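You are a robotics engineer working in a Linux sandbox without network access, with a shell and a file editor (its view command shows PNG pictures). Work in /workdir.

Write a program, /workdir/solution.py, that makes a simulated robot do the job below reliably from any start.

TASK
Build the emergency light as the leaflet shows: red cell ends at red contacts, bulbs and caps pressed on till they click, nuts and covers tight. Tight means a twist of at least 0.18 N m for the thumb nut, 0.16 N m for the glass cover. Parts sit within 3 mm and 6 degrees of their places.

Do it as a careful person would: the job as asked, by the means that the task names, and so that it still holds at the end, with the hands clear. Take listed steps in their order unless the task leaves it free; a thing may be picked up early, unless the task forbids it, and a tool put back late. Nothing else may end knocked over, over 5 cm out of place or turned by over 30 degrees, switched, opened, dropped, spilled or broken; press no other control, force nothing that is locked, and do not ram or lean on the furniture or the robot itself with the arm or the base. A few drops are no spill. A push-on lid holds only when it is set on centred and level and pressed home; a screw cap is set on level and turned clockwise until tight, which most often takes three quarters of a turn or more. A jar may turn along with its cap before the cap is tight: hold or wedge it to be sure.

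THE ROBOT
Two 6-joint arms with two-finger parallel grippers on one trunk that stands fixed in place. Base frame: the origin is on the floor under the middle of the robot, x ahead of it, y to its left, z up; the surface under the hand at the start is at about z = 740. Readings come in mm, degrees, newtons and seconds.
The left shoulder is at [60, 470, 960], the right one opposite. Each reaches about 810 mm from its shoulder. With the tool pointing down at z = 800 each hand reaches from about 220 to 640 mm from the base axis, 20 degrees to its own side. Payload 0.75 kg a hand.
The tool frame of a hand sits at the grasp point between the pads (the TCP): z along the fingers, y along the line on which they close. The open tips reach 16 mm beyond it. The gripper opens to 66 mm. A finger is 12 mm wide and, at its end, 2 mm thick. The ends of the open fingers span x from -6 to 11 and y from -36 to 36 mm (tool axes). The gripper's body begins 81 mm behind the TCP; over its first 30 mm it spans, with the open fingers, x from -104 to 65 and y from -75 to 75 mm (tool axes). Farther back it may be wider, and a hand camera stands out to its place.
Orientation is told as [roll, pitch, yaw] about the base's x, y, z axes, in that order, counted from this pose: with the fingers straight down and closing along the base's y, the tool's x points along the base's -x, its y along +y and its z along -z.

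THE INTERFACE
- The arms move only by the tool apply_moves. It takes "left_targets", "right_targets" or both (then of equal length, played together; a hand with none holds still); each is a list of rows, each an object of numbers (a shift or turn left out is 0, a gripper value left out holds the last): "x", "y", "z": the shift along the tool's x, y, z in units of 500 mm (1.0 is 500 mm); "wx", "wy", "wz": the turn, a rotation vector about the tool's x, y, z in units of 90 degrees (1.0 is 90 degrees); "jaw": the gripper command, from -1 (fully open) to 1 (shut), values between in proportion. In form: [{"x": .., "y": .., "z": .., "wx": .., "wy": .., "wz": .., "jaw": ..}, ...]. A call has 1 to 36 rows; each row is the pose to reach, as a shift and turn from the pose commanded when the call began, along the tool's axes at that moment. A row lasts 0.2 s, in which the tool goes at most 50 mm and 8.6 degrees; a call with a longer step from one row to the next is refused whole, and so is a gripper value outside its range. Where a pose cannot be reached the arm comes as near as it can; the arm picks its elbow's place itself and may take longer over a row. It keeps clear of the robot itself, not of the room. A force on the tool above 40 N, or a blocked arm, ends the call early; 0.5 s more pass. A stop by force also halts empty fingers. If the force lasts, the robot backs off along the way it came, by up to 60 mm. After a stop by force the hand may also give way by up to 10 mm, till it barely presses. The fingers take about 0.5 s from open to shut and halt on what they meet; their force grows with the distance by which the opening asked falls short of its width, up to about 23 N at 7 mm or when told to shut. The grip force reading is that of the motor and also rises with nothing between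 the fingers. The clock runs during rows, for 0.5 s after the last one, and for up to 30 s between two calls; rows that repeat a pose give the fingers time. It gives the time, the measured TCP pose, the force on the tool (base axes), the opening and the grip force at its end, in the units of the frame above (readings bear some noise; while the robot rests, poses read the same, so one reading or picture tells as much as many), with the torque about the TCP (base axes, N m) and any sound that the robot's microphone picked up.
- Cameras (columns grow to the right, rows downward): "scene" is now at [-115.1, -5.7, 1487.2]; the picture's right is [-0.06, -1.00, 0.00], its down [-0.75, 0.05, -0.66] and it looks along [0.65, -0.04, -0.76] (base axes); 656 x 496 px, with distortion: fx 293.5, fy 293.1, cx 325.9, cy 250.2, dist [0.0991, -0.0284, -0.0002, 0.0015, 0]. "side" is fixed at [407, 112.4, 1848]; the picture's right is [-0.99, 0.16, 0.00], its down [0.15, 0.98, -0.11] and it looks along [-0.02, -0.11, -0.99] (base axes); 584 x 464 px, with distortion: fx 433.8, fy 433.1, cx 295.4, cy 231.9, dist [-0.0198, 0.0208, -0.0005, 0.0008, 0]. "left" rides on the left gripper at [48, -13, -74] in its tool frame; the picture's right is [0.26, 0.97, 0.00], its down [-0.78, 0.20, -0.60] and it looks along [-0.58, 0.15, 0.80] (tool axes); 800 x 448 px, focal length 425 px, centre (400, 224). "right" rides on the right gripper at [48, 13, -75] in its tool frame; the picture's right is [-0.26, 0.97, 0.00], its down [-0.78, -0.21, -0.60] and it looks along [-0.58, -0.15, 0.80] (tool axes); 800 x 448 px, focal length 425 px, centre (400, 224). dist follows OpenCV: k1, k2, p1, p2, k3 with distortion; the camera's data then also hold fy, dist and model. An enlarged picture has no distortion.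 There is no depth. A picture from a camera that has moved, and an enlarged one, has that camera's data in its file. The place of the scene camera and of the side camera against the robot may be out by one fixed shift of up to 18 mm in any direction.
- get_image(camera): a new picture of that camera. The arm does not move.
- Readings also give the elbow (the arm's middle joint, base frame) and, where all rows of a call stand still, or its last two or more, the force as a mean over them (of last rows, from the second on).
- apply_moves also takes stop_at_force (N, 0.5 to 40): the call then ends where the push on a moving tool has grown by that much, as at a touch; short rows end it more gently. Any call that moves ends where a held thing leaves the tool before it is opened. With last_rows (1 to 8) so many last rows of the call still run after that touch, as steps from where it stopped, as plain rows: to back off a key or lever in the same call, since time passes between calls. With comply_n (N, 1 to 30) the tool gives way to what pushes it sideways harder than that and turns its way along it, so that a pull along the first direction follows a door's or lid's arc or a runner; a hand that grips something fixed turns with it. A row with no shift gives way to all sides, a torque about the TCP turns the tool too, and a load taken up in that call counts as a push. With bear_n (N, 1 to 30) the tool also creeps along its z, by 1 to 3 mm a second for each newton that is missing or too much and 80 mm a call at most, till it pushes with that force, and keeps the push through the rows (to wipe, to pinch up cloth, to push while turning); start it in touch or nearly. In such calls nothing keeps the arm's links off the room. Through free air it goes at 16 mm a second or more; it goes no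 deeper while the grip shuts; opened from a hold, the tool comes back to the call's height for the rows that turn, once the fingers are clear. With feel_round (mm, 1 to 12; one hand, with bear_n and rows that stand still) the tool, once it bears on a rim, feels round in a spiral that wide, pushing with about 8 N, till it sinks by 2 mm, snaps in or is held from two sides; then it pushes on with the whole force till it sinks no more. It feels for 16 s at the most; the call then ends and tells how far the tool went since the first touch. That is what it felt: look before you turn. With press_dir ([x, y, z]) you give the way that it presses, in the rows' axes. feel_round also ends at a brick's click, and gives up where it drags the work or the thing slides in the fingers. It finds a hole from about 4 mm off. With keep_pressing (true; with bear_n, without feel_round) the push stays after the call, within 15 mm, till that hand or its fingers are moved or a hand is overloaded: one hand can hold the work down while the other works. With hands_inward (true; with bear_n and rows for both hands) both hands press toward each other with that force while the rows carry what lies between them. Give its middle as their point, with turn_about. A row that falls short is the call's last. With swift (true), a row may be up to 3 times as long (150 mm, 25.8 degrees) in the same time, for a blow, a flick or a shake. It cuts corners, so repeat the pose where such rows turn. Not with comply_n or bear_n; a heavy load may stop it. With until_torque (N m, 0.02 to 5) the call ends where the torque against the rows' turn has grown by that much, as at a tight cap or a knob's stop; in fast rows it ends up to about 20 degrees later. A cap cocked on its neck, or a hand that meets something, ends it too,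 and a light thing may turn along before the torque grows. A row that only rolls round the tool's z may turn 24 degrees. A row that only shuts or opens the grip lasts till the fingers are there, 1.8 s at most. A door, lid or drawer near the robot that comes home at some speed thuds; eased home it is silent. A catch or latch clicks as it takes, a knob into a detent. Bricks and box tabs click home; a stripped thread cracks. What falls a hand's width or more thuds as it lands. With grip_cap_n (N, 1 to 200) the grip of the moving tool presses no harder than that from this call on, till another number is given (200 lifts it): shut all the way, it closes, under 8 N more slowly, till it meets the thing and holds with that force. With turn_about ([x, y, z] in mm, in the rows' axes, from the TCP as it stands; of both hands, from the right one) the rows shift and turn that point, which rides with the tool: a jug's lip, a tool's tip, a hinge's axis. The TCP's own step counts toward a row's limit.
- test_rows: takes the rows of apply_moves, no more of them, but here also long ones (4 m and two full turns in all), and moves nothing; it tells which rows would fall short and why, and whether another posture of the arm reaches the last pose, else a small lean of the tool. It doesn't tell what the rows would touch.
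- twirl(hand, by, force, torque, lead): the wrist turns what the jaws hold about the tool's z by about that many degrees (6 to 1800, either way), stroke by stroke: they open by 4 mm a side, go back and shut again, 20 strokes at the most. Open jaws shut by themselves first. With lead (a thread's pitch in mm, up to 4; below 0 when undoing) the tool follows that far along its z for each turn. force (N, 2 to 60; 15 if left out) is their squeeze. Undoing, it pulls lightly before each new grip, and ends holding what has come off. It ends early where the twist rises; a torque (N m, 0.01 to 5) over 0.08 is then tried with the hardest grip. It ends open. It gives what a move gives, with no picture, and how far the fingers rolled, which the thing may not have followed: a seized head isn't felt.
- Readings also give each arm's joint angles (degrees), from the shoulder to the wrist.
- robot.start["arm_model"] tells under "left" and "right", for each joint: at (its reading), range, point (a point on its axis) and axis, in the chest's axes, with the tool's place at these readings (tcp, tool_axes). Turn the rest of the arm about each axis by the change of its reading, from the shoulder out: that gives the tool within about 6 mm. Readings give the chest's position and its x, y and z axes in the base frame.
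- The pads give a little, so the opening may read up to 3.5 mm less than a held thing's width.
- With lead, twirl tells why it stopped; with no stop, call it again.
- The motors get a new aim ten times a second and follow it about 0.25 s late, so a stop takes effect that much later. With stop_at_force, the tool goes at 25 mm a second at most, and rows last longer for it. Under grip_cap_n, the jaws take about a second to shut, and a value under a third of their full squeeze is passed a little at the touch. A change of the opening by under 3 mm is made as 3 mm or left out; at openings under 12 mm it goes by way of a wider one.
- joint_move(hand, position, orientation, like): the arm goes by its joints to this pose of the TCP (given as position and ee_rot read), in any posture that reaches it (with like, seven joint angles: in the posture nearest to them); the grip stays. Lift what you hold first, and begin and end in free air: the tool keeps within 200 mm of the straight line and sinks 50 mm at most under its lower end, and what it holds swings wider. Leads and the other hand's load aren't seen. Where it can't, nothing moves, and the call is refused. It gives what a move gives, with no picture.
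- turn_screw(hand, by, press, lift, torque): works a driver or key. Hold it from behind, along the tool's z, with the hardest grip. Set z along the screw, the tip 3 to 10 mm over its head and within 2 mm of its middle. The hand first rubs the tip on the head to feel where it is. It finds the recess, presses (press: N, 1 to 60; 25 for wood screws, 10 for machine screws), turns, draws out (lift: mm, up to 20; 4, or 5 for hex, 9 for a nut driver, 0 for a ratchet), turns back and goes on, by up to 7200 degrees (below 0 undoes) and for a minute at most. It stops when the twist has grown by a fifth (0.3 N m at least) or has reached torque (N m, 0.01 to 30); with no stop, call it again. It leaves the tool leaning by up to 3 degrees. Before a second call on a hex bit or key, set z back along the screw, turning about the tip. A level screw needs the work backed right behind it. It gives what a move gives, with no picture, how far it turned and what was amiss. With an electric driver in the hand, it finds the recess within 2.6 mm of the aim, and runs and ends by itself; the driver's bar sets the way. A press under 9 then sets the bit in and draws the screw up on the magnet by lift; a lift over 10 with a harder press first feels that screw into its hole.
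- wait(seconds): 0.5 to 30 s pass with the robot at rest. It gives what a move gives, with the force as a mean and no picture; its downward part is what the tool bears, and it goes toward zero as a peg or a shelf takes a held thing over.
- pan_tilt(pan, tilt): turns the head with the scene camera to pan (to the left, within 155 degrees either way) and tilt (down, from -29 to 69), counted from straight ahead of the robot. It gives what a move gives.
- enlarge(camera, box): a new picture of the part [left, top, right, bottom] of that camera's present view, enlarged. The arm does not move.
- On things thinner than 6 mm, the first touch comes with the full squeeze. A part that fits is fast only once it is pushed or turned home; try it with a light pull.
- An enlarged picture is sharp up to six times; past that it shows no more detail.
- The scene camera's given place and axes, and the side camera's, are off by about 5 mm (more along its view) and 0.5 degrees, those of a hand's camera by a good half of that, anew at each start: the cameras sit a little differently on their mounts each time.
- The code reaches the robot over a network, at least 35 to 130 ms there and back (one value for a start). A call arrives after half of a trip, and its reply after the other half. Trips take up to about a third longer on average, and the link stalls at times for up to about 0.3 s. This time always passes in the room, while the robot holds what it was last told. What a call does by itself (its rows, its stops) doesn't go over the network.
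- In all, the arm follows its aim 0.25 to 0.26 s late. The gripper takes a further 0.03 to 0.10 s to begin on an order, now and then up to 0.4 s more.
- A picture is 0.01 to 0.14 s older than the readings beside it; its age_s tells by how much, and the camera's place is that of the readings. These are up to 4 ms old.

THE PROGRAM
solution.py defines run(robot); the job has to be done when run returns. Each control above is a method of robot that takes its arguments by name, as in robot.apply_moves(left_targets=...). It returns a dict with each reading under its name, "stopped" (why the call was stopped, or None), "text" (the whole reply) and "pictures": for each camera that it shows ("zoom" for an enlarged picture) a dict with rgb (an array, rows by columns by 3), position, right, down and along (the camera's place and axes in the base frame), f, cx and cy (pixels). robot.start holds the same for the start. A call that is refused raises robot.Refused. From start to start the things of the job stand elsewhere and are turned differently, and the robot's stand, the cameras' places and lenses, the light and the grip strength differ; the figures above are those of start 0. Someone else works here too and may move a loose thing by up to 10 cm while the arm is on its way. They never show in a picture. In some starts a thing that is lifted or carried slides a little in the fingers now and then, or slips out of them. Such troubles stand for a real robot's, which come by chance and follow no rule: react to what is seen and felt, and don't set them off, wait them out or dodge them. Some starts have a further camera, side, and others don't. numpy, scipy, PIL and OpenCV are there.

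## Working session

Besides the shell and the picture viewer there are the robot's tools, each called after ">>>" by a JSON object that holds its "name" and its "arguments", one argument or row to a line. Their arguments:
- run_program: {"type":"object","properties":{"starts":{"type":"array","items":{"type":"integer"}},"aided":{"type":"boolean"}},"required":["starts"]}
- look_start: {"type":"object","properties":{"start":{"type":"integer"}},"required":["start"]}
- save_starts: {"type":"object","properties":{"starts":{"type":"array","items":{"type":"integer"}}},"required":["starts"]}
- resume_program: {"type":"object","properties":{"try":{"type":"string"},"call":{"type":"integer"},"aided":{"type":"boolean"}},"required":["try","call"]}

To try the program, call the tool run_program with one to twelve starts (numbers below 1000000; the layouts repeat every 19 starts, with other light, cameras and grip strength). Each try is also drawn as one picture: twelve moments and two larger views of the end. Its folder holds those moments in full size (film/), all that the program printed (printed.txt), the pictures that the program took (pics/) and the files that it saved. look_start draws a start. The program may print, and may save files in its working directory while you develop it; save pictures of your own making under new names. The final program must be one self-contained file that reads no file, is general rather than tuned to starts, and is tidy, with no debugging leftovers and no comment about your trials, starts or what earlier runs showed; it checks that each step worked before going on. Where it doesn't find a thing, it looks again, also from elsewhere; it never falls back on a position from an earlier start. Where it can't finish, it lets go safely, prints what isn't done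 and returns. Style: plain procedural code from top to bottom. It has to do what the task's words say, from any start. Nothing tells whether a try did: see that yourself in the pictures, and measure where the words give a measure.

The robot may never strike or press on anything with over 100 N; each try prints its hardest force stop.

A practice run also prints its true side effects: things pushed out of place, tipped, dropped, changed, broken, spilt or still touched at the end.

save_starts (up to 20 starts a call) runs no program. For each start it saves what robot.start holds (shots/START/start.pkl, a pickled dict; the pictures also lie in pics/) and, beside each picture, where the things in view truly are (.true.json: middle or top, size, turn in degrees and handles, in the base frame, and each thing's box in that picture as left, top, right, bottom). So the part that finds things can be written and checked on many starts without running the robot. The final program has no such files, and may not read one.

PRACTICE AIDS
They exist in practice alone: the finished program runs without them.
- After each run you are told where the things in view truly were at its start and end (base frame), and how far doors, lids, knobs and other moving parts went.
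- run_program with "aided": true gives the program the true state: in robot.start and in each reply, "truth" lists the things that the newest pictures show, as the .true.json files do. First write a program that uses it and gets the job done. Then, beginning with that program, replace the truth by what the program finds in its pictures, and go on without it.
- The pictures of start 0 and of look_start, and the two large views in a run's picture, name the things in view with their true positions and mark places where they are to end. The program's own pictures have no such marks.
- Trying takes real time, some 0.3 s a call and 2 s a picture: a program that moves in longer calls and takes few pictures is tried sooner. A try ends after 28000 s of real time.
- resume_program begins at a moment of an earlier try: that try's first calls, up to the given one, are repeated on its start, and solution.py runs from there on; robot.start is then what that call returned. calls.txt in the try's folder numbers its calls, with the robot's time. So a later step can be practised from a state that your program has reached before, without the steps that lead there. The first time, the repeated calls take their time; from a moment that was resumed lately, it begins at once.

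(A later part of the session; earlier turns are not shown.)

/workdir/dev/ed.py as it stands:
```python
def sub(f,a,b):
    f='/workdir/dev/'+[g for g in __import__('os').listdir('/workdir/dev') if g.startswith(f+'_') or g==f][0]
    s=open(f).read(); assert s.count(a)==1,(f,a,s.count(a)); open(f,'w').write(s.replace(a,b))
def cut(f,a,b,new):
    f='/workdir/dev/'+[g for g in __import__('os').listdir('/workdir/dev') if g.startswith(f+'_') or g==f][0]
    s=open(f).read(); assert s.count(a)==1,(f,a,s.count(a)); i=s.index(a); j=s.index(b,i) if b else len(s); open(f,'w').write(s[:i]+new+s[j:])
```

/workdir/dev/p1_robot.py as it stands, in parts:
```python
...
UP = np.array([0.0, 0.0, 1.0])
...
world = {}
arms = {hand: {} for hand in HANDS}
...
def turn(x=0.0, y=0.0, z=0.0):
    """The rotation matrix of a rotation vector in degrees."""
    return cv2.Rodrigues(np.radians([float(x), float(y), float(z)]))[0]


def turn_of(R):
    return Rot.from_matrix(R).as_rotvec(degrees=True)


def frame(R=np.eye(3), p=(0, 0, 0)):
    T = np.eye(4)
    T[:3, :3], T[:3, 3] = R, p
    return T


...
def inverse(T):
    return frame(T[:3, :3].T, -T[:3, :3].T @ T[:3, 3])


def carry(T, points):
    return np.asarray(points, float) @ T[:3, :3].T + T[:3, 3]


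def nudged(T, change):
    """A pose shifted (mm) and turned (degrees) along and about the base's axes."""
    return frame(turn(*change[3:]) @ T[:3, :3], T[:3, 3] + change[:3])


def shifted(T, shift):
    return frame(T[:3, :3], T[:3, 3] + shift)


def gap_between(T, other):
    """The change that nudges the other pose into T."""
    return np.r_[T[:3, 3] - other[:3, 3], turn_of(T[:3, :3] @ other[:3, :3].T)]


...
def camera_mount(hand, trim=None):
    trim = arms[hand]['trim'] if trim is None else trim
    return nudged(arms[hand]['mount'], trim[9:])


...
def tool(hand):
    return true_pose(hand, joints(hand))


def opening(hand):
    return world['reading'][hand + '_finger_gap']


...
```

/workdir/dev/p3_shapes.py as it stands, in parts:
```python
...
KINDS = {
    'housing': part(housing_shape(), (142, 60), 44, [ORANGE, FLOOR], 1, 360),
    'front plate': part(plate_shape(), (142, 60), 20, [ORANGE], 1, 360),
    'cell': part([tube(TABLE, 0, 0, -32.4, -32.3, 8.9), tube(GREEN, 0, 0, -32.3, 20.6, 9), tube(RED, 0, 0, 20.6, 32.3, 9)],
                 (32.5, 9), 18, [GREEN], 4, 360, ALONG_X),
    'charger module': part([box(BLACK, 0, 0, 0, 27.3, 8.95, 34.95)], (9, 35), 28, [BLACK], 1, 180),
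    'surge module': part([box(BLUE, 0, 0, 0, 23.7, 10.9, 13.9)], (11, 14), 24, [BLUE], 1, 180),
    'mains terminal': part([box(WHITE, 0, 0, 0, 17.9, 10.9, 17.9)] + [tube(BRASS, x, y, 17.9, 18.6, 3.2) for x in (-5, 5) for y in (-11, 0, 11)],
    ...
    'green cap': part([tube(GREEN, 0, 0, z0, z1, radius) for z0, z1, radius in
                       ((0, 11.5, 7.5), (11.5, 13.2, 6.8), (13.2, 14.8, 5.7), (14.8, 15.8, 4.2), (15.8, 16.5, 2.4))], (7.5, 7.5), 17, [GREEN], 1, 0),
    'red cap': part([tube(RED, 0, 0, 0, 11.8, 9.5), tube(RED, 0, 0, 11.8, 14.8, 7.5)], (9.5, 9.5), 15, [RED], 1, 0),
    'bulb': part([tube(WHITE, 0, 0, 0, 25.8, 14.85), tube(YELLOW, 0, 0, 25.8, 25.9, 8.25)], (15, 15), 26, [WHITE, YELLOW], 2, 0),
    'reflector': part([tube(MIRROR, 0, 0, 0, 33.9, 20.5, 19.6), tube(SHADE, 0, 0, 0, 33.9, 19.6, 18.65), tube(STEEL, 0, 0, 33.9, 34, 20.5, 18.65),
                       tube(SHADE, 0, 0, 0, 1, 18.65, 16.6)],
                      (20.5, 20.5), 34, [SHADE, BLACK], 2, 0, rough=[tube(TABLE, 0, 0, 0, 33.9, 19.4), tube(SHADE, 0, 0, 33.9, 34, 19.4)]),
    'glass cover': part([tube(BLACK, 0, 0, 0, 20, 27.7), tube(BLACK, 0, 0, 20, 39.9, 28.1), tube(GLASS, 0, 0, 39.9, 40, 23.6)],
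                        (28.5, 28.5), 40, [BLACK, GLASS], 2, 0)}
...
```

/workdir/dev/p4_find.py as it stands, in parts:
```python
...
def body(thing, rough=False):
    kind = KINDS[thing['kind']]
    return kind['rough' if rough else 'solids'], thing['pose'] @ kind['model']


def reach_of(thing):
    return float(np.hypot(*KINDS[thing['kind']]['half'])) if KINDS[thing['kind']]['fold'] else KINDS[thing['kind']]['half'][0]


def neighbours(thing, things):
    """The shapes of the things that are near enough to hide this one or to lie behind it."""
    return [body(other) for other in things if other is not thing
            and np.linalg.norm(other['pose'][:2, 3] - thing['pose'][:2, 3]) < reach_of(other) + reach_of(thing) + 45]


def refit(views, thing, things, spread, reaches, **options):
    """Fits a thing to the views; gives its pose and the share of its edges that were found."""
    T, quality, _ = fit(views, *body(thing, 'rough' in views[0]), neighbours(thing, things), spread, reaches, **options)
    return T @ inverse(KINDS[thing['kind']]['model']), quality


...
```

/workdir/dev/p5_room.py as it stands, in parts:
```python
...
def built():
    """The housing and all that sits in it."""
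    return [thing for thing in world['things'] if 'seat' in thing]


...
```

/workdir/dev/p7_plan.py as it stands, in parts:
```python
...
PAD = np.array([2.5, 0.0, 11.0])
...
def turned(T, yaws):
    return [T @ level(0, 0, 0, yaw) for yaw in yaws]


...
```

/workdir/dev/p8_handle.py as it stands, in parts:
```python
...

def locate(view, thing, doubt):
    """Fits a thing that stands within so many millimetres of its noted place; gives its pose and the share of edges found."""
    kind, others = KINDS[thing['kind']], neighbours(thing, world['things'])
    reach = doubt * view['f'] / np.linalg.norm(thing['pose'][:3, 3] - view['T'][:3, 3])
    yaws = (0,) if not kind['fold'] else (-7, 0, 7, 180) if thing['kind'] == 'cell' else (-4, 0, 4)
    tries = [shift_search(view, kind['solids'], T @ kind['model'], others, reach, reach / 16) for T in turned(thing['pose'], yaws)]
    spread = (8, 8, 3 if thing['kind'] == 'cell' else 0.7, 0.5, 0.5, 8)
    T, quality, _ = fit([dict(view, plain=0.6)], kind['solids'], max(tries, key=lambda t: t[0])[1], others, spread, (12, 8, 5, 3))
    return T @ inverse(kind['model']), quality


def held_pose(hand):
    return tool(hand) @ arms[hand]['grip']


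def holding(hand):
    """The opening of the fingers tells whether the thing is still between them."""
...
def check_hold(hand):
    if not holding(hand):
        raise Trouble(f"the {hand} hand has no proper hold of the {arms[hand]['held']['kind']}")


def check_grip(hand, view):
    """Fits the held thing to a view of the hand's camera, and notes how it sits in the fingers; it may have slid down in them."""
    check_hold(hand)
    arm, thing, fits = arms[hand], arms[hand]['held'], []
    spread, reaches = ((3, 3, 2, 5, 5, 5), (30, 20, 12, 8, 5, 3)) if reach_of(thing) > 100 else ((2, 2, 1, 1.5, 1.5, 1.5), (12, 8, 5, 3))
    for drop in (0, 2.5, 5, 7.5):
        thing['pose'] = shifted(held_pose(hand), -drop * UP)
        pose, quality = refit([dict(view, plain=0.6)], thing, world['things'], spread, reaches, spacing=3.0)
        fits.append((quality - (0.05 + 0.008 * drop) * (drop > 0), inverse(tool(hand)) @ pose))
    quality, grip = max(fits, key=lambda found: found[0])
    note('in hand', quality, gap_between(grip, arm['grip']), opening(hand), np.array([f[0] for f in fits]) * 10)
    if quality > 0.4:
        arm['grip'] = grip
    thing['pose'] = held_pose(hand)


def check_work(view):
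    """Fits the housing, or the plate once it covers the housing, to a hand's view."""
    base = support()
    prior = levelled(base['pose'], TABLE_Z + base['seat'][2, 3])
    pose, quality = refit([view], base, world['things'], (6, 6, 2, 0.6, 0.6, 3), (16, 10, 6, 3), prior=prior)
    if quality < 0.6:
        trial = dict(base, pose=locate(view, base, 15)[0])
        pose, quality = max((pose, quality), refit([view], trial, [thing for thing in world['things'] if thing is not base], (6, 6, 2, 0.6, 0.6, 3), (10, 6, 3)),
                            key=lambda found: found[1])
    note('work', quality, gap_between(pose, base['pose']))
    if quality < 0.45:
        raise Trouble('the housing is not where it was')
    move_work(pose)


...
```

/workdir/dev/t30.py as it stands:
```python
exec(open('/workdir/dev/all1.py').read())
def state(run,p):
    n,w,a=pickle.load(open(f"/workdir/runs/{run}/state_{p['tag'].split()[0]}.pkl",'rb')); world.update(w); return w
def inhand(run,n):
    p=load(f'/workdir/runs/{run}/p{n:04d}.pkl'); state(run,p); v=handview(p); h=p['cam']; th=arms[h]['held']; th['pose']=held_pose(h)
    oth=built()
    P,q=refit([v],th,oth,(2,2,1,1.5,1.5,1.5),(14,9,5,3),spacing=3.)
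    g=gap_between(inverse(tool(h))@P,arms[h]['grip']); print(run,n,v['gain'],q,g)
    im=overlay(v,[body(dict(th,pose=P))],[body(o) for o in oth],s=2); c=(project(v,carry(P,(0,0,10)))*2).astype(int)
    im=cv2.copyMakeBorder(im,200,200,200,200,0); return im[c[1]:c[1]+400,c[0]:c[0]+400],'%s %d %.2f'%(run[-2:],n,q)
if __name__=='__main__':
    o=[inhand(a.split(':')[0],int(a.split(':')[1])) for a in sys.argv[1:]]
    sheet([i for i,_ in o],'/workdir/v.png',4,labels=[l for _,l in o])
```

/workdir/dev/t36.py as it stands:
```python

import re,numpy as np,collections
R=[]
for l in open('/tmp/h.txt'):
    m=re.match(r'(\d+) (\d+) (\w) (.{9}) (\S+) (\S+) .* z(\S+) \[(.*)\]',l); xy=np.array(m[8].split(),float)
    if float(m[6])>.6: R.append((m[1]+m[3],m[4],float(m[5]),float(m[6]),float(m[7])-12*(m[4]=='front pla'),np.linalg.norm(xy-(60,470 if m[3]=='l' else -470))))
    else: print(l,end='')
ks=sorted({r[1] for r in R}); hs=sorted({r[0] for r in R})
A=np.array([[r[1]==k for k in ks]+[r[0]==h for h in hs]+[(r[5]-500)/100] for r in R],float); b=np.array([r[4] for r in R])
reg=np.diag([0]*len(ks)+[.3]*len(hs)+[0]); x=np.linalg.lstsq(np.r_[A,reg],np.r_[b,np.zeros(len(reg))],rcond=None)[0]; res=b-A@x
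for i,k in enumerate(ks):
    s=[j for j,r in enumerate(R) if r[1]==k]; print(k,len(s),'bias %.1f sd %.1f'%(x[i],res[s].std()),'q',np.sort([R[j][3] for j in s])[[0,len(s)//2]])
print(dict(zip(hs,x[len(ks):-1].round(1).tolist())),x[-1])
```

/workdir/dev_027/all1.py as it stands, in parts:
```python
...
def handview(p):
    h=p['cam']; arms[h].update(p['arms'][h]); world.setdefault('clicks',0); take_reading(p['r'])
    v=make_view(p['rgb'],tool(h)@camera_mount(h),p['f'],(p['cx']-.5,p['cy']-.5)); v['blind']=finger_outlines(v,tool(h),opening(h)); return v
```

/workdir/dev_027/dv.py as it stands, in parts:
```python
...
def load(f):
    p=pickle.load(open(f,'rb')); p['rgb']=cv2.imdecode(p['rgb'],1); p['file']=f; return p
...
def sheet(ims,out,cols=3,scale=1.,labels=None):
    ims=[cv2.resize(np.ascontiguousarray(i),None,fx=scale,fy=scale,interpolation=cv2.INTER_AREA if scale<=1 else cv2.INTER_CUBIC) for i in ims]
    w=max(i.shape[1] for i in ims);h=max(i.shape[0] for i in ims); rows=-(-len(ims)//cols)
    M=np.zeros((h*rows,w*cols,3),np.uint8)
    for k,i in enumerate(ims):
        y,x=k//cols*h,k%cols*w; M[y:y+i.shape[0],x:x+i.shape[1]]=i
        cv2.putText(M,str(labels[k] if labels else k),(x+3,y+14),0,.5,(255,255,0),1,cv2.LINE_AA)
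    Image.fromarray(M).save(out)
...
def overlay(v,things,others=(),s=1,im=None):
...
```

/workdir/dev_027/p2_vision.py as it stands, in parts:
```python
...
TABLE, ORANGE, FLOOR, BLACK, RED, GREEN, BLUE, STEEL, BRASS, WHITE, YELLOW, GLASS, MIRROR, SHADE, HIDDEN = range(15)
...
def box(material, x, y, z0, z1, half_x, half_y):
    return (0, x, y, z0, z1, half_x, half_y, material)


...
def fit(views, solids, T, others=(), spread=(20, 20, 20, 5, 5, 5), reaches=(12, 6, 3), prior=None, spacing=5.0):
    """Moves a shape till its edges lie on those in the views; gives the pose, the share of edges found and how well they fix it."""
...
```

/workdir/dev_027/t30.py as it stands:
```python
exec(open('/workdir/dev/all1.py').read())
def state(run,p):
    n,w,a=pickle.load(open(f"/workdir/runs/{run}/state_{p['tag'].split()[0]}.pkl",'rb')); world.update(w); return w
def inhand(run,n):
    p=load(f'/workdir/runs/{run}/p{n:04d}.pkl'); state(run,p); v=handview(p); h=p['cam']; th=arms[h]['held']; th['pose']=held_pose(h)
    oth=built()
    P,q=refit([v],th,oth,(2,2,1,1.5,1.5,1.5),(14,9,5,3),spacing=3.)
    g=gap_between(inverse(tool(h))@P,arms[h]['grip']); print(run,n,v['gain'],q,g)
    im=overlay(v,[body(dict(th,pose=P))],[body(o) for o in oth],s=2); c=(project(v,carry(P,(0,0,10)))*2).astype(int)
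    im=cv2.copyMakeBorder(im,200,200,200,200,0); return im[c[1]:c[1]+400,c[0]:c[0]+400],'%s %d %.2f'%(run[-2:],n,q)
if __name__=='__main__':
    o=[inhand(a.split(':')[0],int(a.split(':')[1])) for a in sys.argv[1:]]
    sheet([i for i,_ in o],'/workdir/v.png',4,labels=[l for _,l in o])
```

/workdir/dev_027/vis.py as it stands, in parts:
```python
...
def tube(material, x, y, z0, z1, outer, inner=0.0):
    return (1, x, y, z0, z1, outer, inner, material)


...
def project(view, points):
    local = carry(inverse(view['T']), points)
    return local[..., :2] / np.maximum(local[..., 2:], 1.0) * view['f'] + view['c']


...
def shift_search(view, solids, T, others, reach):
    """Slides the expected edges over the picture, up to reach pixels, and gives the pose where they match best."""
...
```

```bash
cd /workdir; python - <<'E'
exec(open('/workdir/dev/ed.py').read())
sub('p3',"((0, 11.5, 7.5), (11.5, 13.2, 6.8), (13.2, 14.8, 5.7), (14.8, 15.8, 4.2), (15.8, 16.5, 2.4))], (7.5, 7.5)","((0, 11.7, 7.8), (11.7, 13.5, 7.1), (13.5, 15.1, 5.9), (15.1, 16.1, 4.4), (16.1, 16.8, 2.5))], (7.8, 7.8)")
sub('p3',"tube(BLACK, 0, 0, 0, 20, 27.7), tube(BLACK, 0, 0, 20, 39.9, 28.1), tube(GLASS, 0, 0, 39.9, 40, 23.6)","tube(BLACK, 0, 0, 0, 20, 28.0), tube(BLACK, 0, 0, 20, 39.9, 28.4), tube(GLASS, 0, 0, 39.9, 40, 23.9)")
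sub('p3',"""tube(MIRROR, 0, 0, 0, 33.9, 20.5, 19.6), tube(SHADE, 0, 0, 0, 33.9, 19.6, 18.65), tube(STEEL, 0, 0, 33.9, 34, 20.5, 18.65),
                       tube(SHADE, 0, 0, 0, 1, 18.65, 16.6)]""","""tube(MIRROR, 0, 0, 0, 33.9, 20.8, 19.9), tube(SHADE, 0, 0, 0, 33.9, 19.9, 18.95), tube(STEEL, 0, 0, 33.9, 34, 20.8, 18.95),
                       tube(SHADE, 0, 0, 0, 1, 18.95, 16.8)]""")
sub('p3',"box(BLUE, 0, 0, 0, 23.7, 10.9, 13.9)","box(BLUE, 0, 0, 0, 23.5, 10.8, 13.75)")
E
python dev/t35.py 034_start22 034_start27 034_start28 034_start39 034_start25 034_start30 > /tmp/h.txt; python dev/t36.py
cat > dev/t37.py <<'E'
exec(open('/workdir/dev/t30.py').read().split("if __name__")[0])
import re
def inhands(run):
    for l in open(f'/workdir/runs/{run}/notes.txt'):
        m=re.match(r'(\d+) t\d+ in hand (\d\.\d\d) \[(.*?)\]',l)
        if m:
            p=load(f'/workdir/runs/{run}/p{int(m[1]):04d}.pkl'); state(run,p); v=handview(p)
            yield int(m[1]),p,v,float(m[2]),np.array(m[3].split(),float)
if __name__=='__main__':
  for run in sys.argv[1:]:
    for n,p,v,q0,g0 in inhands(run):
        h=p['cam']; th=arms[h]['held']; T=tool(h); g=inverse(arms[h]['plan']['grip']); res=[]
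        if th['kind']=='front plate': continue
        ray=PAD-camera_mount(h)[:3,3]; ray/=np.linalg.norm(ray); ray[1]=0
        for d in (-4,0,4,8):
          for s in (-3,0,3):
            for ry in (0,):
              th['pose']=T@frame(p=PAD+ray*d+np.cross(ray,(0,1,0))*s)@frame(turn(y=ry))@frame(p=-PAD)@g
              P,q=refit([dict(v,plain=.6)],th,built(),(3,3,3,3,3,3),(12,8,5,3),spacing=3.); res.append((q,inverse(T)@P))
        q,G=max(res,key=lambda r:r[0]); c=carry(inverse(g),PAD); old=nudged(arms[h]['grip'],g0)
        print(run[-2:],n,h[0],th['kind'][:9].ljust(9),'%.2f %.2f'%(q0,q),(carry(old,c)-PAD).round(1),(carry(G,c)-PAD).round(1),turn_of(G[:3,:3]@g[:3,:3].T).round(1),'tilt %.0f'%np.degrees(np.arccos(-g[2,2])))
E
time python dev/t37.py 034_start25 034_start30 034_start22 > /tmp/i.txt; awk 'NR%2==0' /tmp/i.txt | cut -c1-110
```

```text
25 681 l reflector 0.00 0.00 [ -2.9 -19.    0. ] [ -1.3 -22.3  -8. ] z-8.0 [372.  10.]
bulb      14 bias -0.2 sd 0.6 q [0.8  0.86]
cell      25 bias -0.2 sd 3.4 q [0.88 0.97]
charger m 6 bias -0.1 sd 1.5 q [0.92 0.94]
front pla 7 bias -0.6 sd 1.1 q [0.88 0.9 ]
glass cov 21 bias 0.5 sd 0.7 q [0.84 0.91]
green cap 10 bias -0.3 sd 1.5 q [0.84 0.9 ]
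mains ter 6 bias 0.9 sd 1.4 q [0.89 0.95]
red cap   7 bias 0.7 sd 1.0 q [0.89 0.93]
reflector 18 bias 0.8 sd 0.8 q [0.77 0.85]
surge mod 6 bias 0.5 sd 1.7 q [0.81 0.88]
thumb nut 17 bias 0.2 sd 1.4 q [0.75 0.88]
{'22l': 0.9, '22r': -1.0, '25l': 0.9, '25r': -2.7, '27l': 0.8, '27r': -0.7, '28l': 0.3, '28r': -0.0, '30l': -0.5, '30r': 0.9, '39l': 0.5, '39r': 0.7} -0.506071434131768
25 82 l cell      0.97 0.98 [ 1.2  0.5 -2.1] [ 1.3  0.5 -2.1] [-0.   1.3 -0.3] tilt 0
25 100 l cell      0.98 0.98 [1.9 0.5 0.1] [ 2.1  0.5 -0.2] [-0.   0.8 -0.1] tilt 0
25 106 l cell      0.93 0.98 [ 2.   0.6 -0.1] [ 2.4  0.6 -0.8] [ 0.   1.7 -0.2] tilt 0
25 140 l cell      0.97 0.97 [ 0.9  0.6 -0.2] [ 0.9  0.6 -0.2] [0.  0.9 0.1] tilt 16
25 160 l cell      0.03 0.25 [-5.  -0.2  1.9] [-2.   2.6  8.1] [-0.4  0.2  0.4] tilt 40
25 176 l cell      0.84 0.95 [-0.7  0.4  0.9] [-0.3  0.2  0.1] [0.  1.3 0.4] tilt 0
25 182 l cell      0.93 0.93 [-0.3  0.6  0.2] [-0.3  0.6  0.2] [ 0.   1.4 -0.2] tilt 0
25 201 l surge mod 0.91 0.91 [-2.6  1.   1. ] [-2.1  0.8 -0. ] [0.2 0.2 0. ] tilt 8
25 223 l mains ter 0.93 0.95 [ 0.2  0.5 -0.1] [ 0.4  0.4 -0.4] [ 0.   1.1 -0. ] tilt 0
25 229 l mains ter 0.89 0.90 [ 0.3  0.4 -0.2] [ 0.4  0.3 -0.4] [ 0.2  1.3 -0.1] tilt 0
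25 239 l mains ter 0.92 0.93 [ 0.3  0.4 -0.2] [ 0.5  0.3 -0.8] [ 0.   0.8 -0. ] tilt 0
25 270 l charger m 0.96 0.96 [-0.4  0.4 -0.2] [-0.3  0.3 -0.5] [ 0.3  0.1 -0.1] tilt 0
25 319 l thumb nut 0.92 0.89 [ 0.2  0.1 -1.7] [ 0.5  0.  -2.3] [ 0.2 -0.2  0. ] tilt 0
25 324 l thumb nut 0.81 0.86 [ 0.   0.1 -1.2] [ 0.1  0.  -1.4] [0.4 0.6 0. ] tilt 0
25 420 l thumb nut 0.87 0.91 [ 0.8  0.2 -0.8] [ 0.6  0.2 -0.6] [ 0.6  1.  -0. ] tilt 0
25 495 r green cap 0.88 0.88 [ 0.5 -0.3  0.2] [-0.1 -0.6  1.3] [-0.1 -0.2  0. ] tilt 8
25 521 l green cap 0.75 0.88 [-0.8  0.8  0.7] [ 0.4  0.5 -3.4] [ 0.1 -0.2  0. ] tilt 0
25 525 l green cap 0.45 0.76 [-0.7  0.8  0.6] [-0.   0.5 -1.1] [0.2 0.4 0. ] tilt 0
25 555 l red cap   0.68 0.93 [0.  1.1 0. ] [ 1.5  0.4 -4.4] [-0.1  0.3  0.1] tilt 24
25 581 l bulb      0.74 0.78 [ 0.2  0.7 -1.6] [ 0.3  0.7 -1.8] [ 0.5  0.4 -0.1] tilt 8
25 587 l bulb      0.79 0.88 [ 0.3  0.6 -1.8] [ 0.1  0.5 -1.9] [ 0.4  1.7 -0.1] tilt 8
25 617 r bulb      0.80 0.89 [-2.6 -0.8  1.2] [-3.2 -0.9  1.8] [-0.7  1.9  0. ] tilt 0
25 636 l bulb      0.71 0.83 [-0.2  0.6 -1.6] [-0.8  0.7 -1. ] [0.5 2.  0. ] tilt 0
25 669 r reflector 0.81 0.82 [-0.1 -0.5 -0.3] [-0.8 -0.6  0.9] [-0.5  0.4 -0. ] tilt 0
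25 717 l reflector 0.58 0.67 [ 2.1  0.1 -2.6] [ 1.9  0.4 -2.5] [-0.1 -0.3  0. ] tilt 0
25 723 l reflector 0.95 0.95 [ 2.5  0.2 -3.5] [ 1.9  0.4 -2.5] [-0.1 -0.2 -0. ] tilt 0
25 739 r reflector 0.78 0.73 [-1.3 -0.5 -0.3] [-1.5 -0.6  0.1] [-0.3  0.7  0. ] tilt 8
25 761 l reflector 0.91 0.88 [ 0.7  0.2 -1. ] [ 0.1  0.4 -0. ] [ 0.3  0.1 -0. ] tilt 0
25 779 r glass cov 0.81 0.93 [-2.3 -0.4  1.5] [-2.7 -0.5  2.2] [-0.4  0.3  0.2] tilt 24
25 809 l glass cov 0.91 0.94 [-1.   0.2 -1.5] [-1.4  0.3 -0.9] [ 0.7 -0.4  0. ] tilt 0
25 814 l glass cov 0.92 0.92 [-1.1  0.  -1.6] [-1.6  0.2 -1. ] [ 0.8 -0.1  0. ] tilt 0
25 862 r glass cov 0.62 0.90 [ 0.1 -0.8  0.5] [-3.9 -0.5  5.1] [-0.2  0.4  0.1] tilt 32
25 892 l glass cov 0.88 0.93 [ 1.1  0.3 -2.8] [ 0.9  0.4 -2.4] [ 0.5 -0.2  0. ] tilt 0
30 74 l cell      0.97 0.97 [-0.4  0.3 -0.9] [-0.3  0.3 -1. ] [ 0.   0.5 -0.3] tilt 0
30 81 l cell      0.97 0.98 [-0.2  0.3 -1.4] [-0.2  0.4 -1.3] [-0.   0.9 -0.4] tilt 0
30 100 l cell      0.89 0.92 [-0.5  0.3  1.1] [-0.6  0.4  1.6] [-0.   1.5 -0.4] tilt 0
30 116 l cell      0.98 0.98 [ 0.7  0.2 -2. ] [ 1.   0.2 -2.7] [-0.   0.8 -0.3] tilt 8
30 121 l cell      0.88 0.92 [ 0.8  0.3 -2.2] [ 1.3  0.2 -3.1] [-0.1  1.6 -0.6] tilt 8
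30 142 l cell      0.51 0.98 [5.4 0.8 4.7] [-3.1  0.1  7.8] [0.9 0.9 1.4] tilt 32
30 150 l cell      0.34 0.87 [10.2  1.2 10.4] [0.2 1.1 7.4] [-1.  -2.  -1.6] tilt 32
30 161 l cell      0.44 0.46 [ 9.3  0.8 10.7] [0.1 0.9 4.1] [-1.1 -0.8 -1.8] tilt 32
30 179 l surge mod 0.91 0.94 [-1.   0.7  0.8] [-0.4  0.5 -0.3] [ 0.  -0.1 -0.4] tilt 0
30 196 r surge mod 0.71 0.84 [-3.4  0.6  3.5] [-3.5 -0.2  3.9] [-0.  -0.5 -1.5] tilt 24
30 202 r surge mod 0.81 0.89 [-3.4  0.2  3.5] [-2.1  0.8  1.2] [-0.2  1.4 -0.8] tilt 24
30 228 l mains ter 0.94 0.95 [-0.5  0.1 -3. ] [-0.5  0.1 -3. ] [-0.1  0.6 -0.3] tilt 0
30 253 l mains ter 0.92 0.92 [ 1.1  0.1 -1.7] [ 1.   0.2 -1.6] [-0.3  0.6  0.1] tilt 0
30 272 r mains ter 0.92 0.93 [1.9 0.6 1.8] [1.9 0.6 1.9] [0.2 0.9 0.2] tilt 24
30 296 l charger m 0.51 0.96 [1.3 0.  0.3] [-4.1  0.1  4.9] [-0.8  0.2 -0.6] tilt 40
30 303 l charger m 0.42 0.89 [1.8 0.5 0.4] [-4.2  0.4  5.1] [-1.1 -0.7 -0.3] tilt 40
30 313 l charger m 0.53 0.95 [2.  0.3 0.2] [-3.7  0.   4.2] [-0.4  0.8 -0.1] tilt 40
30 382 l thumb nut 0.84 0.85 [ 1.3 -0.1 -0.7] [ 1.4 -0.1 -0.9] [0.2 0.4 0. ] tilt 0
30 387 l thumb nut 0.78 0.75 [ 1.2 -0.2 -0.7] [ 1.2 -0.1 -0.6] [ 0.1  1.1 -0. ] tilt 0
30 458 l thumb nut 0.83 0.87 [ 0.4 -0.1 -0.6] [ 0.3  0.1 -0.3] [ 0.6  0.8 -0. ] tilt 0
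30 479 r thumb nut 0.78 0.86 [ 0.9  0.8 -1. ] [ 0.5  0.5 -0.3] [ 0.2  1.3 -0. ] tilt 0
30 600 r green cap 0.72 0.86 [-0.1  0.   0.3] [-0.3  0.1  0.1] [ 0. -0. -0.] tilt 0
30 606 r green cap 0.00 0.86 [-0.5 -0.5  0.1] [-0.1  0.1 -0.2] [ 0.  0. -0.] tilt 0
30 624 r red cap   0.56 0.86 [-1.9 -1.   3.6] [ 1.2  0.5 -4.2] [-0.4  0.   0. ] tilt 0
30 651 r bulb      0.79 0.86 [ 1.   0.2 -0.6] [ 0.4  0.1 -0. ] [-0.2  2.4  0. ] tilt 0
30 657 r bulb      0.82 0.84 [ 1.1  0.2 -0.6] [ 0.7  0.1 -0.3] [-0.1  1.6 -0. ] tilt 0
30 688 r bulb      0.76 0.94 [ 0.8  0.3 -0.3] [ 0.5  0.3 -0.5] [-0.3  2.7  0.1] tilt 16
30 754 r reflector 0.48 0.69 [ 1.2  0.1 -2.3] [ 1.5  0.5 -4.7] [ 0.6 -0.5  0. ] tilt 0
30 761 r reflector 0.68 0.81 [ 1.4  0.1 -2.8] [ 1.5  0.4 -4.6] [ 0.5 -0.4  0. ] tilt 0
30 779 r reflector 0.61 0.67 [ 1.4  0.2 -0.5] [ 1.3  0.4 -0.1] [ 0.3  0.2 -0.3] tilt 48
30 797 r glass cov 0.93 0.92 [ 0.4  0.9 -1.7] [-0.   0.7 -1.1] [ 0.4 -0.6  0. ] tilt 0
30 804 r glass cov 0.92 0.93 [ 0.5  0.9 -1.7] [-0.   0.7 -1. ] [ 0.3 -0.7  0. ] tilt 0
30 846 r glass cov 0.39 0.86 [ 0.7  0.7 -1.3] [ 0.3  0.6 -3.5] [ 0.4 -0.5  0. ] tilt 0
22 83 l cell      0.98 0.98 [ 1.8 -0.4 -1.5] [ 2.  -0.5 -2.1] [-0.   0.1  0.1] tilt 0
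22 89 l cell      0.96 0.97 [ 2.  -0.4 -2. ] [ 1.9 -0.4 -1.9] [-0.  -0.  -0.3] tilt 0
22 108 l cell      0.92 0.95 [ 0.9 -0.3 -0.9] [ 1.2 -0.4 -1.3] [-0.   1.4 -0.6] tilt 0
22 128 l cell      0.89 0.97 [ 0.2 -0.8 -0.3] [ 0.2 -0.4  1.5] [-0.1  1.7 -0.6] tilt 8
22 133 l cell      0.87 0.97 [ 0.  -0.6  0.7] [ 0.3 -0.4  1.5] [-0.1  1.8 -0.6] tilt 8
22 150 l cell      0.91 0.97 [-0.9 -0.4 -1.6] [-0.3 -0.5 -2.5] [-0.2  0.7 -1.3] tilt 8
22 167 l surge mod 0.80 0.93 [0.4 0.1 0.6] [ 1.8 -0.8 -3.2] [-0.  -0.1 -0.1] tilt 32
22 172 l surge mod 0.69 0.94 [-1.3  1.3  5.4] [ 2.  -1.  -3.5] [-0.1 -0.  -0.1] tilt 32
22 196 l mains ter 0.71 0.94 [-1.5 -0.3 -0.8] [ 0.6 -0.9 -4.2] [0.6 0.5 1.9] tilt 24
22 202 l mains ter 0.94 0.96 [-1.1 -0.4 -1.6] [ 0.4 -0.8 -4. ] [0.5 0.3 1.5] tilt 24
22 229 r charger m 0.94 0.94 [-1.   0.   0.4] [-1.   0.   0.4] [-0.3 -0.  -0.2] tilt 32
22 234 r charger m 0.96 0.95 [-1.   0.   0.3] [-0.9  0.   0.3] [ 0.2 -0.4 -0.1] tilt 32
22 285 l thumb nut 0.89 0.91 [-0.  -0.7  0.8] [ 0.1 -0.8  0.5] [-0.1  0.3 -0. ] tilt 0
22 367 l thumb nut 0.87 0.88 [-0.2 -0.7  0.2] [-0.1 -0.7 -0.1] [-0.6  0.3  0. ] tilt 0
22 386 r thumb nut 0.80 0.86 [-0.4  0.2 -0.6] [-0.7  0.2 -0.3] [ 0.6  1.3 -0. ] tilt 0
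22 392 r thumb nut 0.74 0.73 [-0.3  0.1 -0.8] [-0.2  0.1 -0.9] [-0.3  0.1  0. ] tilt 0
22 540 r green cap 0.87 0.88 [-3.1 -0.4  0.5] [-3.9 -0.4  2. ] [-0.4 -0.   0.1] tilt 8
22 569 r red cap   0.91 0.91 [-0.8 -0.1 -0.1] [-0.5 -0.  -0.7] [-0.1 -0.2  0. ] tilt 0
22 574 r red cap   0.83 0.80 [-0.8 -0.2 -0.3] [-0.8 -0.2 -0.2] [-0.  -0.2 -0. ] tilt 0
22 590 r bulb      0.70 0.94 [ 0.8 -0.1 -0.3] [-0.3 -0.3  0.8] [-0.5  2.5  0. ] tilt 0
22 621 r bulb      0.83 0.97 [-0.8 -0.1 -0.2] [-1.3 -0.2  0.1] [-0.4  2.1  0.1] tilt 8
22 627 r bulb      0.82 0.88 [-0.8 -0.2 -0.1] [-1.  -0.3  0. ] [-0.9  1.2  0.1] tilt 8
22 657 r reflector 0.87 0.91 [ 0.2  0.2 -0. ] [-0.5 -0.   1.2] [ 0.1  0.2 -0. ] tilt 0
22 674 r reflector 0.89 0.89 [ 0.5  0.2 -0.9] [-0.2 -0.   0.4] [-0.  -0.3  0. ] tilt 8
22 680 r reflector 0.98 0.98 [ 0.4  0.2 -0.6] [-0.3 -0.1  0.4] [-0.1  0.   0. ] tilt 8
22 696 r glass cov 0.90 0.91 [ 0.5  0.3 -0.1] [-0.1  0.1  0.7] [-0.1 -0.2 -0. ] tilt 0
22 736 r glass cov 0.92 0.91 [-0.2  0.3  0.4] [-0.7  0.2  1.2] [ 0.1 -0.4 -0. ] tilt 0
22 741 r glass cov 0.92 0.92 [-0.1  0.4  0.3] [-0.7  0.2  1.2] [-0.  -0.4 -0. ] tilt 0
real	1m42.360s
user	1m40.158s
sys	0m0.606s
```

```bash
cd /workdir; python - <<'E'
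exec(open('/workdir/dev/ed.py').read())
cut('p8','def locate(','def held_pose(','''def locate(view, thing, doubt):
    """Fits a thing that stands within so many millimetres of its noted place; gives its pose and the share of edges found."""
    kind, others = KINDS[thing['kind']], neighbours(thing, world['things'])
    sightline = thing['pose'][:3, 3] + 0.7 * kind['height'] * UP - view['T'][:3, 3]
    reach = doubt * view['f'] / np.linalg.norm(sightline)
    yaws = (0,) if not kind['fold'] else (-7, 0, 7, 180) if thing['kind'] == 'cell' else (-4, 0, 4)
    tries = [shift_search(view, kind['solids'], T @ kind['model'], others, reach, reach / 16) for T in turned(thing['pose'], yaws)]
    guess, fits = max(tries, key=lambda found: found[0])[1], []
    for depth in (0, -5, 5, -10, 10):
        start = shifted(guess, depth * sightline / np.linalg.norm(sightline))
        T, quality, _ = fit([dict(view, plain=0.6)], kind['solids'], start, others, (8, 8, 4, 0.5, 0.5, 8), (12, 8, 5, 3))
        fits.append((T @ inverse(kind['model']), quality))
    return max(fits, key=lambda found: found[1] - 0.005 * abs(found[0][2, 3] - thing['pose'][2, 3]))


''')
cut('p8','def check_grip(','def check_work(','''def check_grip(hand, view):
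    """Fits the held thing to a view of the hand's camera, and notes how it sits in the fingers; it may have slid or swung in them."""
    check_hold(hand)
    arm, thing, fits = arms[hand], arms[hand]['held'], []
    thing['pose'], model = held_pose(hand), KINDS[thing['kind']]['model']
    view = dict(view, T=camera_mount(hand), plain=0.6)
    others = [(solids, inverse(tool(hand)) @ T) for solids, T in neighbours(thing, world['things'])]
    spread, reaches = ((3, 2, 3, 3, 5, 3), (30, 20, 12, 8, 5, 3)) if reach_of(thing) > 100 else ((3, 1.5, 3, 1.5, 2.5, 1.5), (12, 8, 5, 3))
    for across, swing in [(0, 0), (-3.5, 0), (3.5, 0), (-7, 0), (7, 0)] + [(across, sign * swing) for swing in (9, 18, 27) for sign in (-1, 1) for across in (0, -4, 4)]:
        for depth in (0, -4, 4, 8):
            moved = frame(turn(y=swing), PAD + turn(y=-30) @ (across, 0, depth)) @ frame(p=-PAD)
            T, quality, _ = fit([view], body(thing)[0], moved @ arm['grip'] @ model, others, spread, reaches, spacing=3.0)
            change = gap_between(frame(p=-PAD) @ T @ inverse(arm['grip'] @ model) @ frame(p=PAD), np.eye(4))
            fits.append((quality - 0.012 * np.linalg.norm(change[:3]) - 0.004 * np.linalg.norm(change[3:]), T @ inverse(model)))
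        quality, grip = max(fits, key=lambda found: found[0])
        if quality > 0.8 - 0.003 * len(fits):
            break
    note('in hand', quality, gap_between(grip, arm['grip']), opening(hand), len(fits))
    if quality > 0.5:
        arm['grip'] = grip
    thing['pose'] = held_pose(hand)


''')
E
cat > dev/t38.py <<'E'
exec(open('/workdir/dev/t37.py').read().split("if __name__")[0])
L=[]
def note(*a): L.append(a)
for run in sys.argv[1:]:
    last=None
    for n,p,v,q0,g0 in inhands(run):
        h=p['cam']; th=arms[h]['held']; g=inverse(arms[h]['plan']['grip']); old=nudged(arms[h]['grip'],g0)
        if last is not None and np.allclose(last[0],arms[h]['origin']): arms[h]['grip']=last[1]
        world['things']=built(); t=time.time(); check_grip(h,v); G=arms[h]['grip']; last=(arms[h]['origin'],G); c=carry(inverse(g),PAD)
        print(run[-2:],n,h[0],th['kind'][:9].ljust(9),'%.2f %.2f'%(q0,L[-1][1]),L[-1][-1],(carry(G,c)-PAD).round(1),turn_of(G[:3,:3]@g[:3,:3].T).round(1),'tilt %.0f'%np.degrees(np.arccos(-g[2,2])),'%.1fs'%(time.time()-t))
E
(python dev/t38.py 034_start25 034_start30 034_start22 > /tmp/i.txt &  python dev/t38.py 034_start27 034_start28 034_start39 > /tmp/j.txt; wait); cat /tmp/i.txt /tmp/j.txt | wc -l; cat /tmp/i.txt /tmp/j.txt | awk '{q=substr($0,index($0,"[")-9,9); split(q,a," "); if ($0 !~ / 4 \[/ && $0 !~ / 8 \[/ && $0 !~ / 12 \[/) print}' | cut -c1-110
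```

```text
0Traceback (most recent call last):
  File "/workdir/dev/t38.py", line 1, in <module>
    exec(open('/workdir/dev/t37.py').read().split("if __name__")[0])
    ~~~~^^^^^^^^^^^^^^^^^^^^^^^^^^^^^^^^^^^^^^^^^^^^^^^^^^^^^^^^^^^^
  File "<string>", line 1
    exec(open('/workdir/dev/t30.py').read().split("
                                                  ^
SyntaxError: unterminated string literal (detected at line 1)
Traceback (most recent call last):
  File "/workdir/dev/t38.py", line 1, in <module>
    exec(open('/workdir/dev/t37.py').read().split("if __name__")[0])
    ~~~~^^^^^^^^^^^^^^^^^^^^^^^^^^^^^^^^^^^^^^^^^^^^^^^^^^^^^^^^^^^^
  File "<string>", line 1
    exec(open('/workdir/dev/t30.py').read().split("
                                                  ^
SyntaxError: unterminated string literal (detected at line 1)
```

```bash
cd /workdir; sed -i "1s/.*/exec(open('\/workdir\/dev\/t37.py').read().rsplit('if __name__',1)[0])/" dev/t38.py; export OMP_NUM_THREADS=1 OPENBLAS_NUM_THREADS=1
(python dev/t38.py 034_start25 034_start30 034_start22 > /tmp/i.txt &  python dev/t38.py 034_start27 034_start28 034_start39 > /tmp/j.txt; wait); cat /tmp/i.txt /tmp/j.txt | wc -l; cat /tmp/i.txt /tmp/j.txt | awk '{if ($0 !~ / 4 \[/ && $0 !~ / 8 \[/ && $0 !~ / 12 \[/) print}' | cut -c1-110
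```

```text
396
25 160 l cell      0.03 0.13 92 [-4.9  0.   1.9] [0. 0. 0.] tilt 40 2.5s
25 163 l cell      0.03 0.14 92 [-4.9  0.   1.9] [0. 0. 0.] tilt 40 2.8s
25 525 l green cap 0.45 0.75 20 [ 0.4  0.5 -1.8] [ 0.  0. -0.] tilt 0 0.4s
25 581 l bulb      0.74 0.75 16 [ 0.4  0.6 -2. ] [ 0.4  0.  -0.1] tilt 8 0.3s
25 584 l bulb      0.72 0.73 24 [ 0.5  0.6 -2. ] [ 0.7  0.2 -0.1] tilt 8 0.9s
25 669 r reflector 0.81 0.75 20 [-0.9 -0.6  1. ] [-0.4  0.2  0. ] tilt 0 1.1s
25 671 r reflector 0.70 0.70 32 [-0.6 -0.6  0.6] [-0.6  0.9  0. ] tilt 0 2.8s
25 717 l reflector 0.58 0.65 52 [ 1.9  0.4 -2.5] [-0.  -0.3  0. ] tilt 0 2.8s
25 757 l reflector 0.79 0.74 24 [0.1 0.4 0. ] [ 0.2 -0.1 -0. ] tilt 0 2.1s
30 150 l cell      0.34 0.83 24 [-2.1  0.4  6.5] [ 0.4 -9.3  0.7] tilt 32 0.9s
30 193 r surge mod 0.69 0.73 28 [-3.2  0.5  2.9] [-0.2  0.1 -0.2] tilt 24 0.5s
30 344 r front pla 0.69 0.71 32 [-0.1  0.4  1.2] [ 0.  -1.3  0.2] tilt 24 9.0s
30 348 r front pla 0.73 0.73 24 [-0.1  0.4  1. ] [ 0.1 -0.3  0.2] tilt 24 6.7s
30 351 r front pla 0.73 0.73 24 [-0.1  0.4  1. ] [ 0.  -0.3  0.2] tilt 24 6.5s
30 354 r front pla 0.73 0.74 24 [-0.1  0.4  1. ] [ 0.1 -0.2  0.2] tilt 24 6.8s
30 359 r front pla 0.73 0.74 24 [-0.1  0.5  0.9] [-1.1 -0.   0.5] tilt 24 6.4s
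30 627 r red cap   0.11 0.75 20 [ 1.4  0.4 -4.6] [-0.2 -0.3 -0. ] tilt 0 0.6s
30 754 r reflector 0.48 0.65 52 [ 1.5  0.5 -4.7] [ 0.6 -0.5  0. ] tilt 0 3.2s
30 775 r reflector 0.48 0.53 92 [ 1.4  0.4 -0.2] [ 0.2  0.2 -0.2] tilt 48 7.6s
30 779 r reflector 0.61 0.64 56 [ 1.4  0.5 -0.8] [ 0.4 -0.5 -0.5] tilt 48 4.4s
30 782 r reflector 0.60 0.67 44 [ 1.3  0.5 -0.5] [ 0.4 -0.5 -0.4] tilt 48 3.4s
22 392 r thumb nut 0.74 0.75 20 [-0.7  0.3 -0.2] [ 0.4  1.7 -0. ] tilt 0 0.8s
22 654 r reflector 0.73 0.73 28 [-0.6 -0.   1.3] [0.1 0.  0. ] tilt 0 1.3s
27 237 l charger m 0.74 0.73 28 [ 1.7 -0.  -0.8] [-0.1 -0.2  0. ] tilt 8 0.8s
27 277 l front pla 0.76 0.76 16 [ 0.5 -0.2 -0.9] [-0.   0.4  0.4] tilt 8 4.3s
27 303 l thumb nut 0.52 0.78 36 [-2.  -0.1 -1.3] [-0.1  9.9  0. ] tilt 0 1.5s
27 384 r thumb nut 0.79 0.75 20 [ 1.   0.4 -0.3] [ 0.1  0.7 -0. ] tilt 0 0.8s
27 456 r green cap 0.00 0.60 68 [ 3.8  1.  -3.2] [-0.1  9.4 -0. ] tilt 16 1.2s
27 459 r green cap 0.00 0.73 24 [ 2.8  1.4 -7.6] [-0.1  9.2 -0. ] tilt 16 0.6s
27 576 r reflector 0.73 0.70 32 [-0.3  0.1  0.4] [-0.1 -0.1  0. ] tilt 8 1.8s
28 317 r front pla 0.73 0.71 32 [-1.  -0.1  1. ] [-0.3 -0.1  0.1] tilt 24 8.6s
28 320 r front pla 0.70 0.71 32 [-1.  -0.2  0.8] [-0.3  0.3  0. ] tilt 24 8.4s
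28 322 r front pla 0.71 0.72 28 [-1.  -0.2  0.8] [-0.4  0.4 -0. ] tilt 24 7.3s
28 655 r reflector 0.72 0.68 40 [ 0.1 -0.2 -0.1] [-0.3 -0.2 -0. ] tilt 0 2.1s
28 676 r reflector 0.72 0.70 36 [ 1.  -0.2  2.4] [-0.1  0.5  0.1] tilt 40 1.9s
28 680 r reflector 0.69 0.74 20 [ 1.2 -0.2  2.2] [-0.2  0.5  0.1] tilt 40 1.6s
28 682 r reflector 0.71 0.75 20 [ 1.1 -0.2  2.4] [-0.2  0.4  0.1] tilt 40 1.5s
39 276 l thumb nut 0.58 0.77 36 [-0.2 -0.2 -1.5] [ 0.1  9.9 -0. ] tilt 0 1.5s
39 333 l thumb nut 0.75 0.73 28 [-0.2  0.2  0.7] [0.1 0.4 0. ] tilt 8 0.8s
39 335 l thumb nut 0.77 0.76 16 [-0.3  0.4  0.9] [0.3 0.9 0. ] tilt 8 0.6s
39 358 r thumb nut 0.61 0.77 36 [-0.   0.3  1.5] [ 0.1 10.6 -0. ] tilt 0 1.7s
39 619 r bulb      0.75 0.76 16 [ 1.  -0.1 -1.4] [-0.2  0.1  0. ] tilt 0 0.4s
39 676 r reflector 0.51 0.73 36 [-0.3  0.4 -1.8] [-1.1  6.6  0.4] tilt 16 3.7s
39 690 r reflector 0.70 0.66 48 [ 0.4  0.1 -0.7] [ 0.1 -0.1  0. ] tilt 0 2.9s
39 692 r reflector 0.70 0.67 44 [ 0.5  0.1 -0.8] [0.1 0.  0. ] tilt 0 3.5s
```

```bash
cd /workdir; cat > dev/t39.py <<'E'
exec(open('/workdir/dev/t30.py').read().split("if __name__")[0])
ims=[];lab=[]
def note(*a): print(*a)
for a in sys.argv[1:]:
    run,n=a.split(':'); p=load(f'/workdir/runs/{run}/p{int(n):04d}.pkl'); state(run,p); v=handview(p); h=p['cam']; th=arms[h]['held']; world['things']=built()
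    for k in range(2):
        th['pose']=held_pose(h)
        if k: check_grip(h,v)
        im=overlay(dict(v,plain=.6),[body(th)],[body(o) for o in built()],s=2); c=(project(v,carry(tool(h),PAD))*2).astype(int)
        im=cv2.copyMakeBorder(im,300,300,300,300,0); ims.append(im[c[1]+60:c[1]+500,c[0]+100:c[0]+500]); lab.append(a[-8:]+' ab'[k+1])
sheet(ims,'/workdir/v.png',4,1.,lab)
E
python dev/t39.py 034_start25:160 034_start27:303 034_start39:276 034_start27:456 034_start39:676 034_start30:775
```

```text
in hand 0.12514700079977042 [ 5.16  1.   -2.22 -0.06  0.3   0.07] 17.1 92
in hand 0.76037438471055 [ 0.38  0.31  0.87  0.01  9.12 -0.  ] 24.1 36
in hand 0.7552104755734388 [ 1.33  0.01 -0.89 -0.02  9.06  0.  ] 24.4 36
in hand 0.6122575217018046 [4.26 0.35 2.45 0.04 9.12 0.01] 14.6 64
in hand 0.72885475748883 [ 1.7   0.63 -1.33 -1.01  6.91  0.34] 40.8 36
in hand 0.5276711594053587 [-0.43  0.3  -0.62  0.18  0.16 -0.2 ] 40.0 92
```

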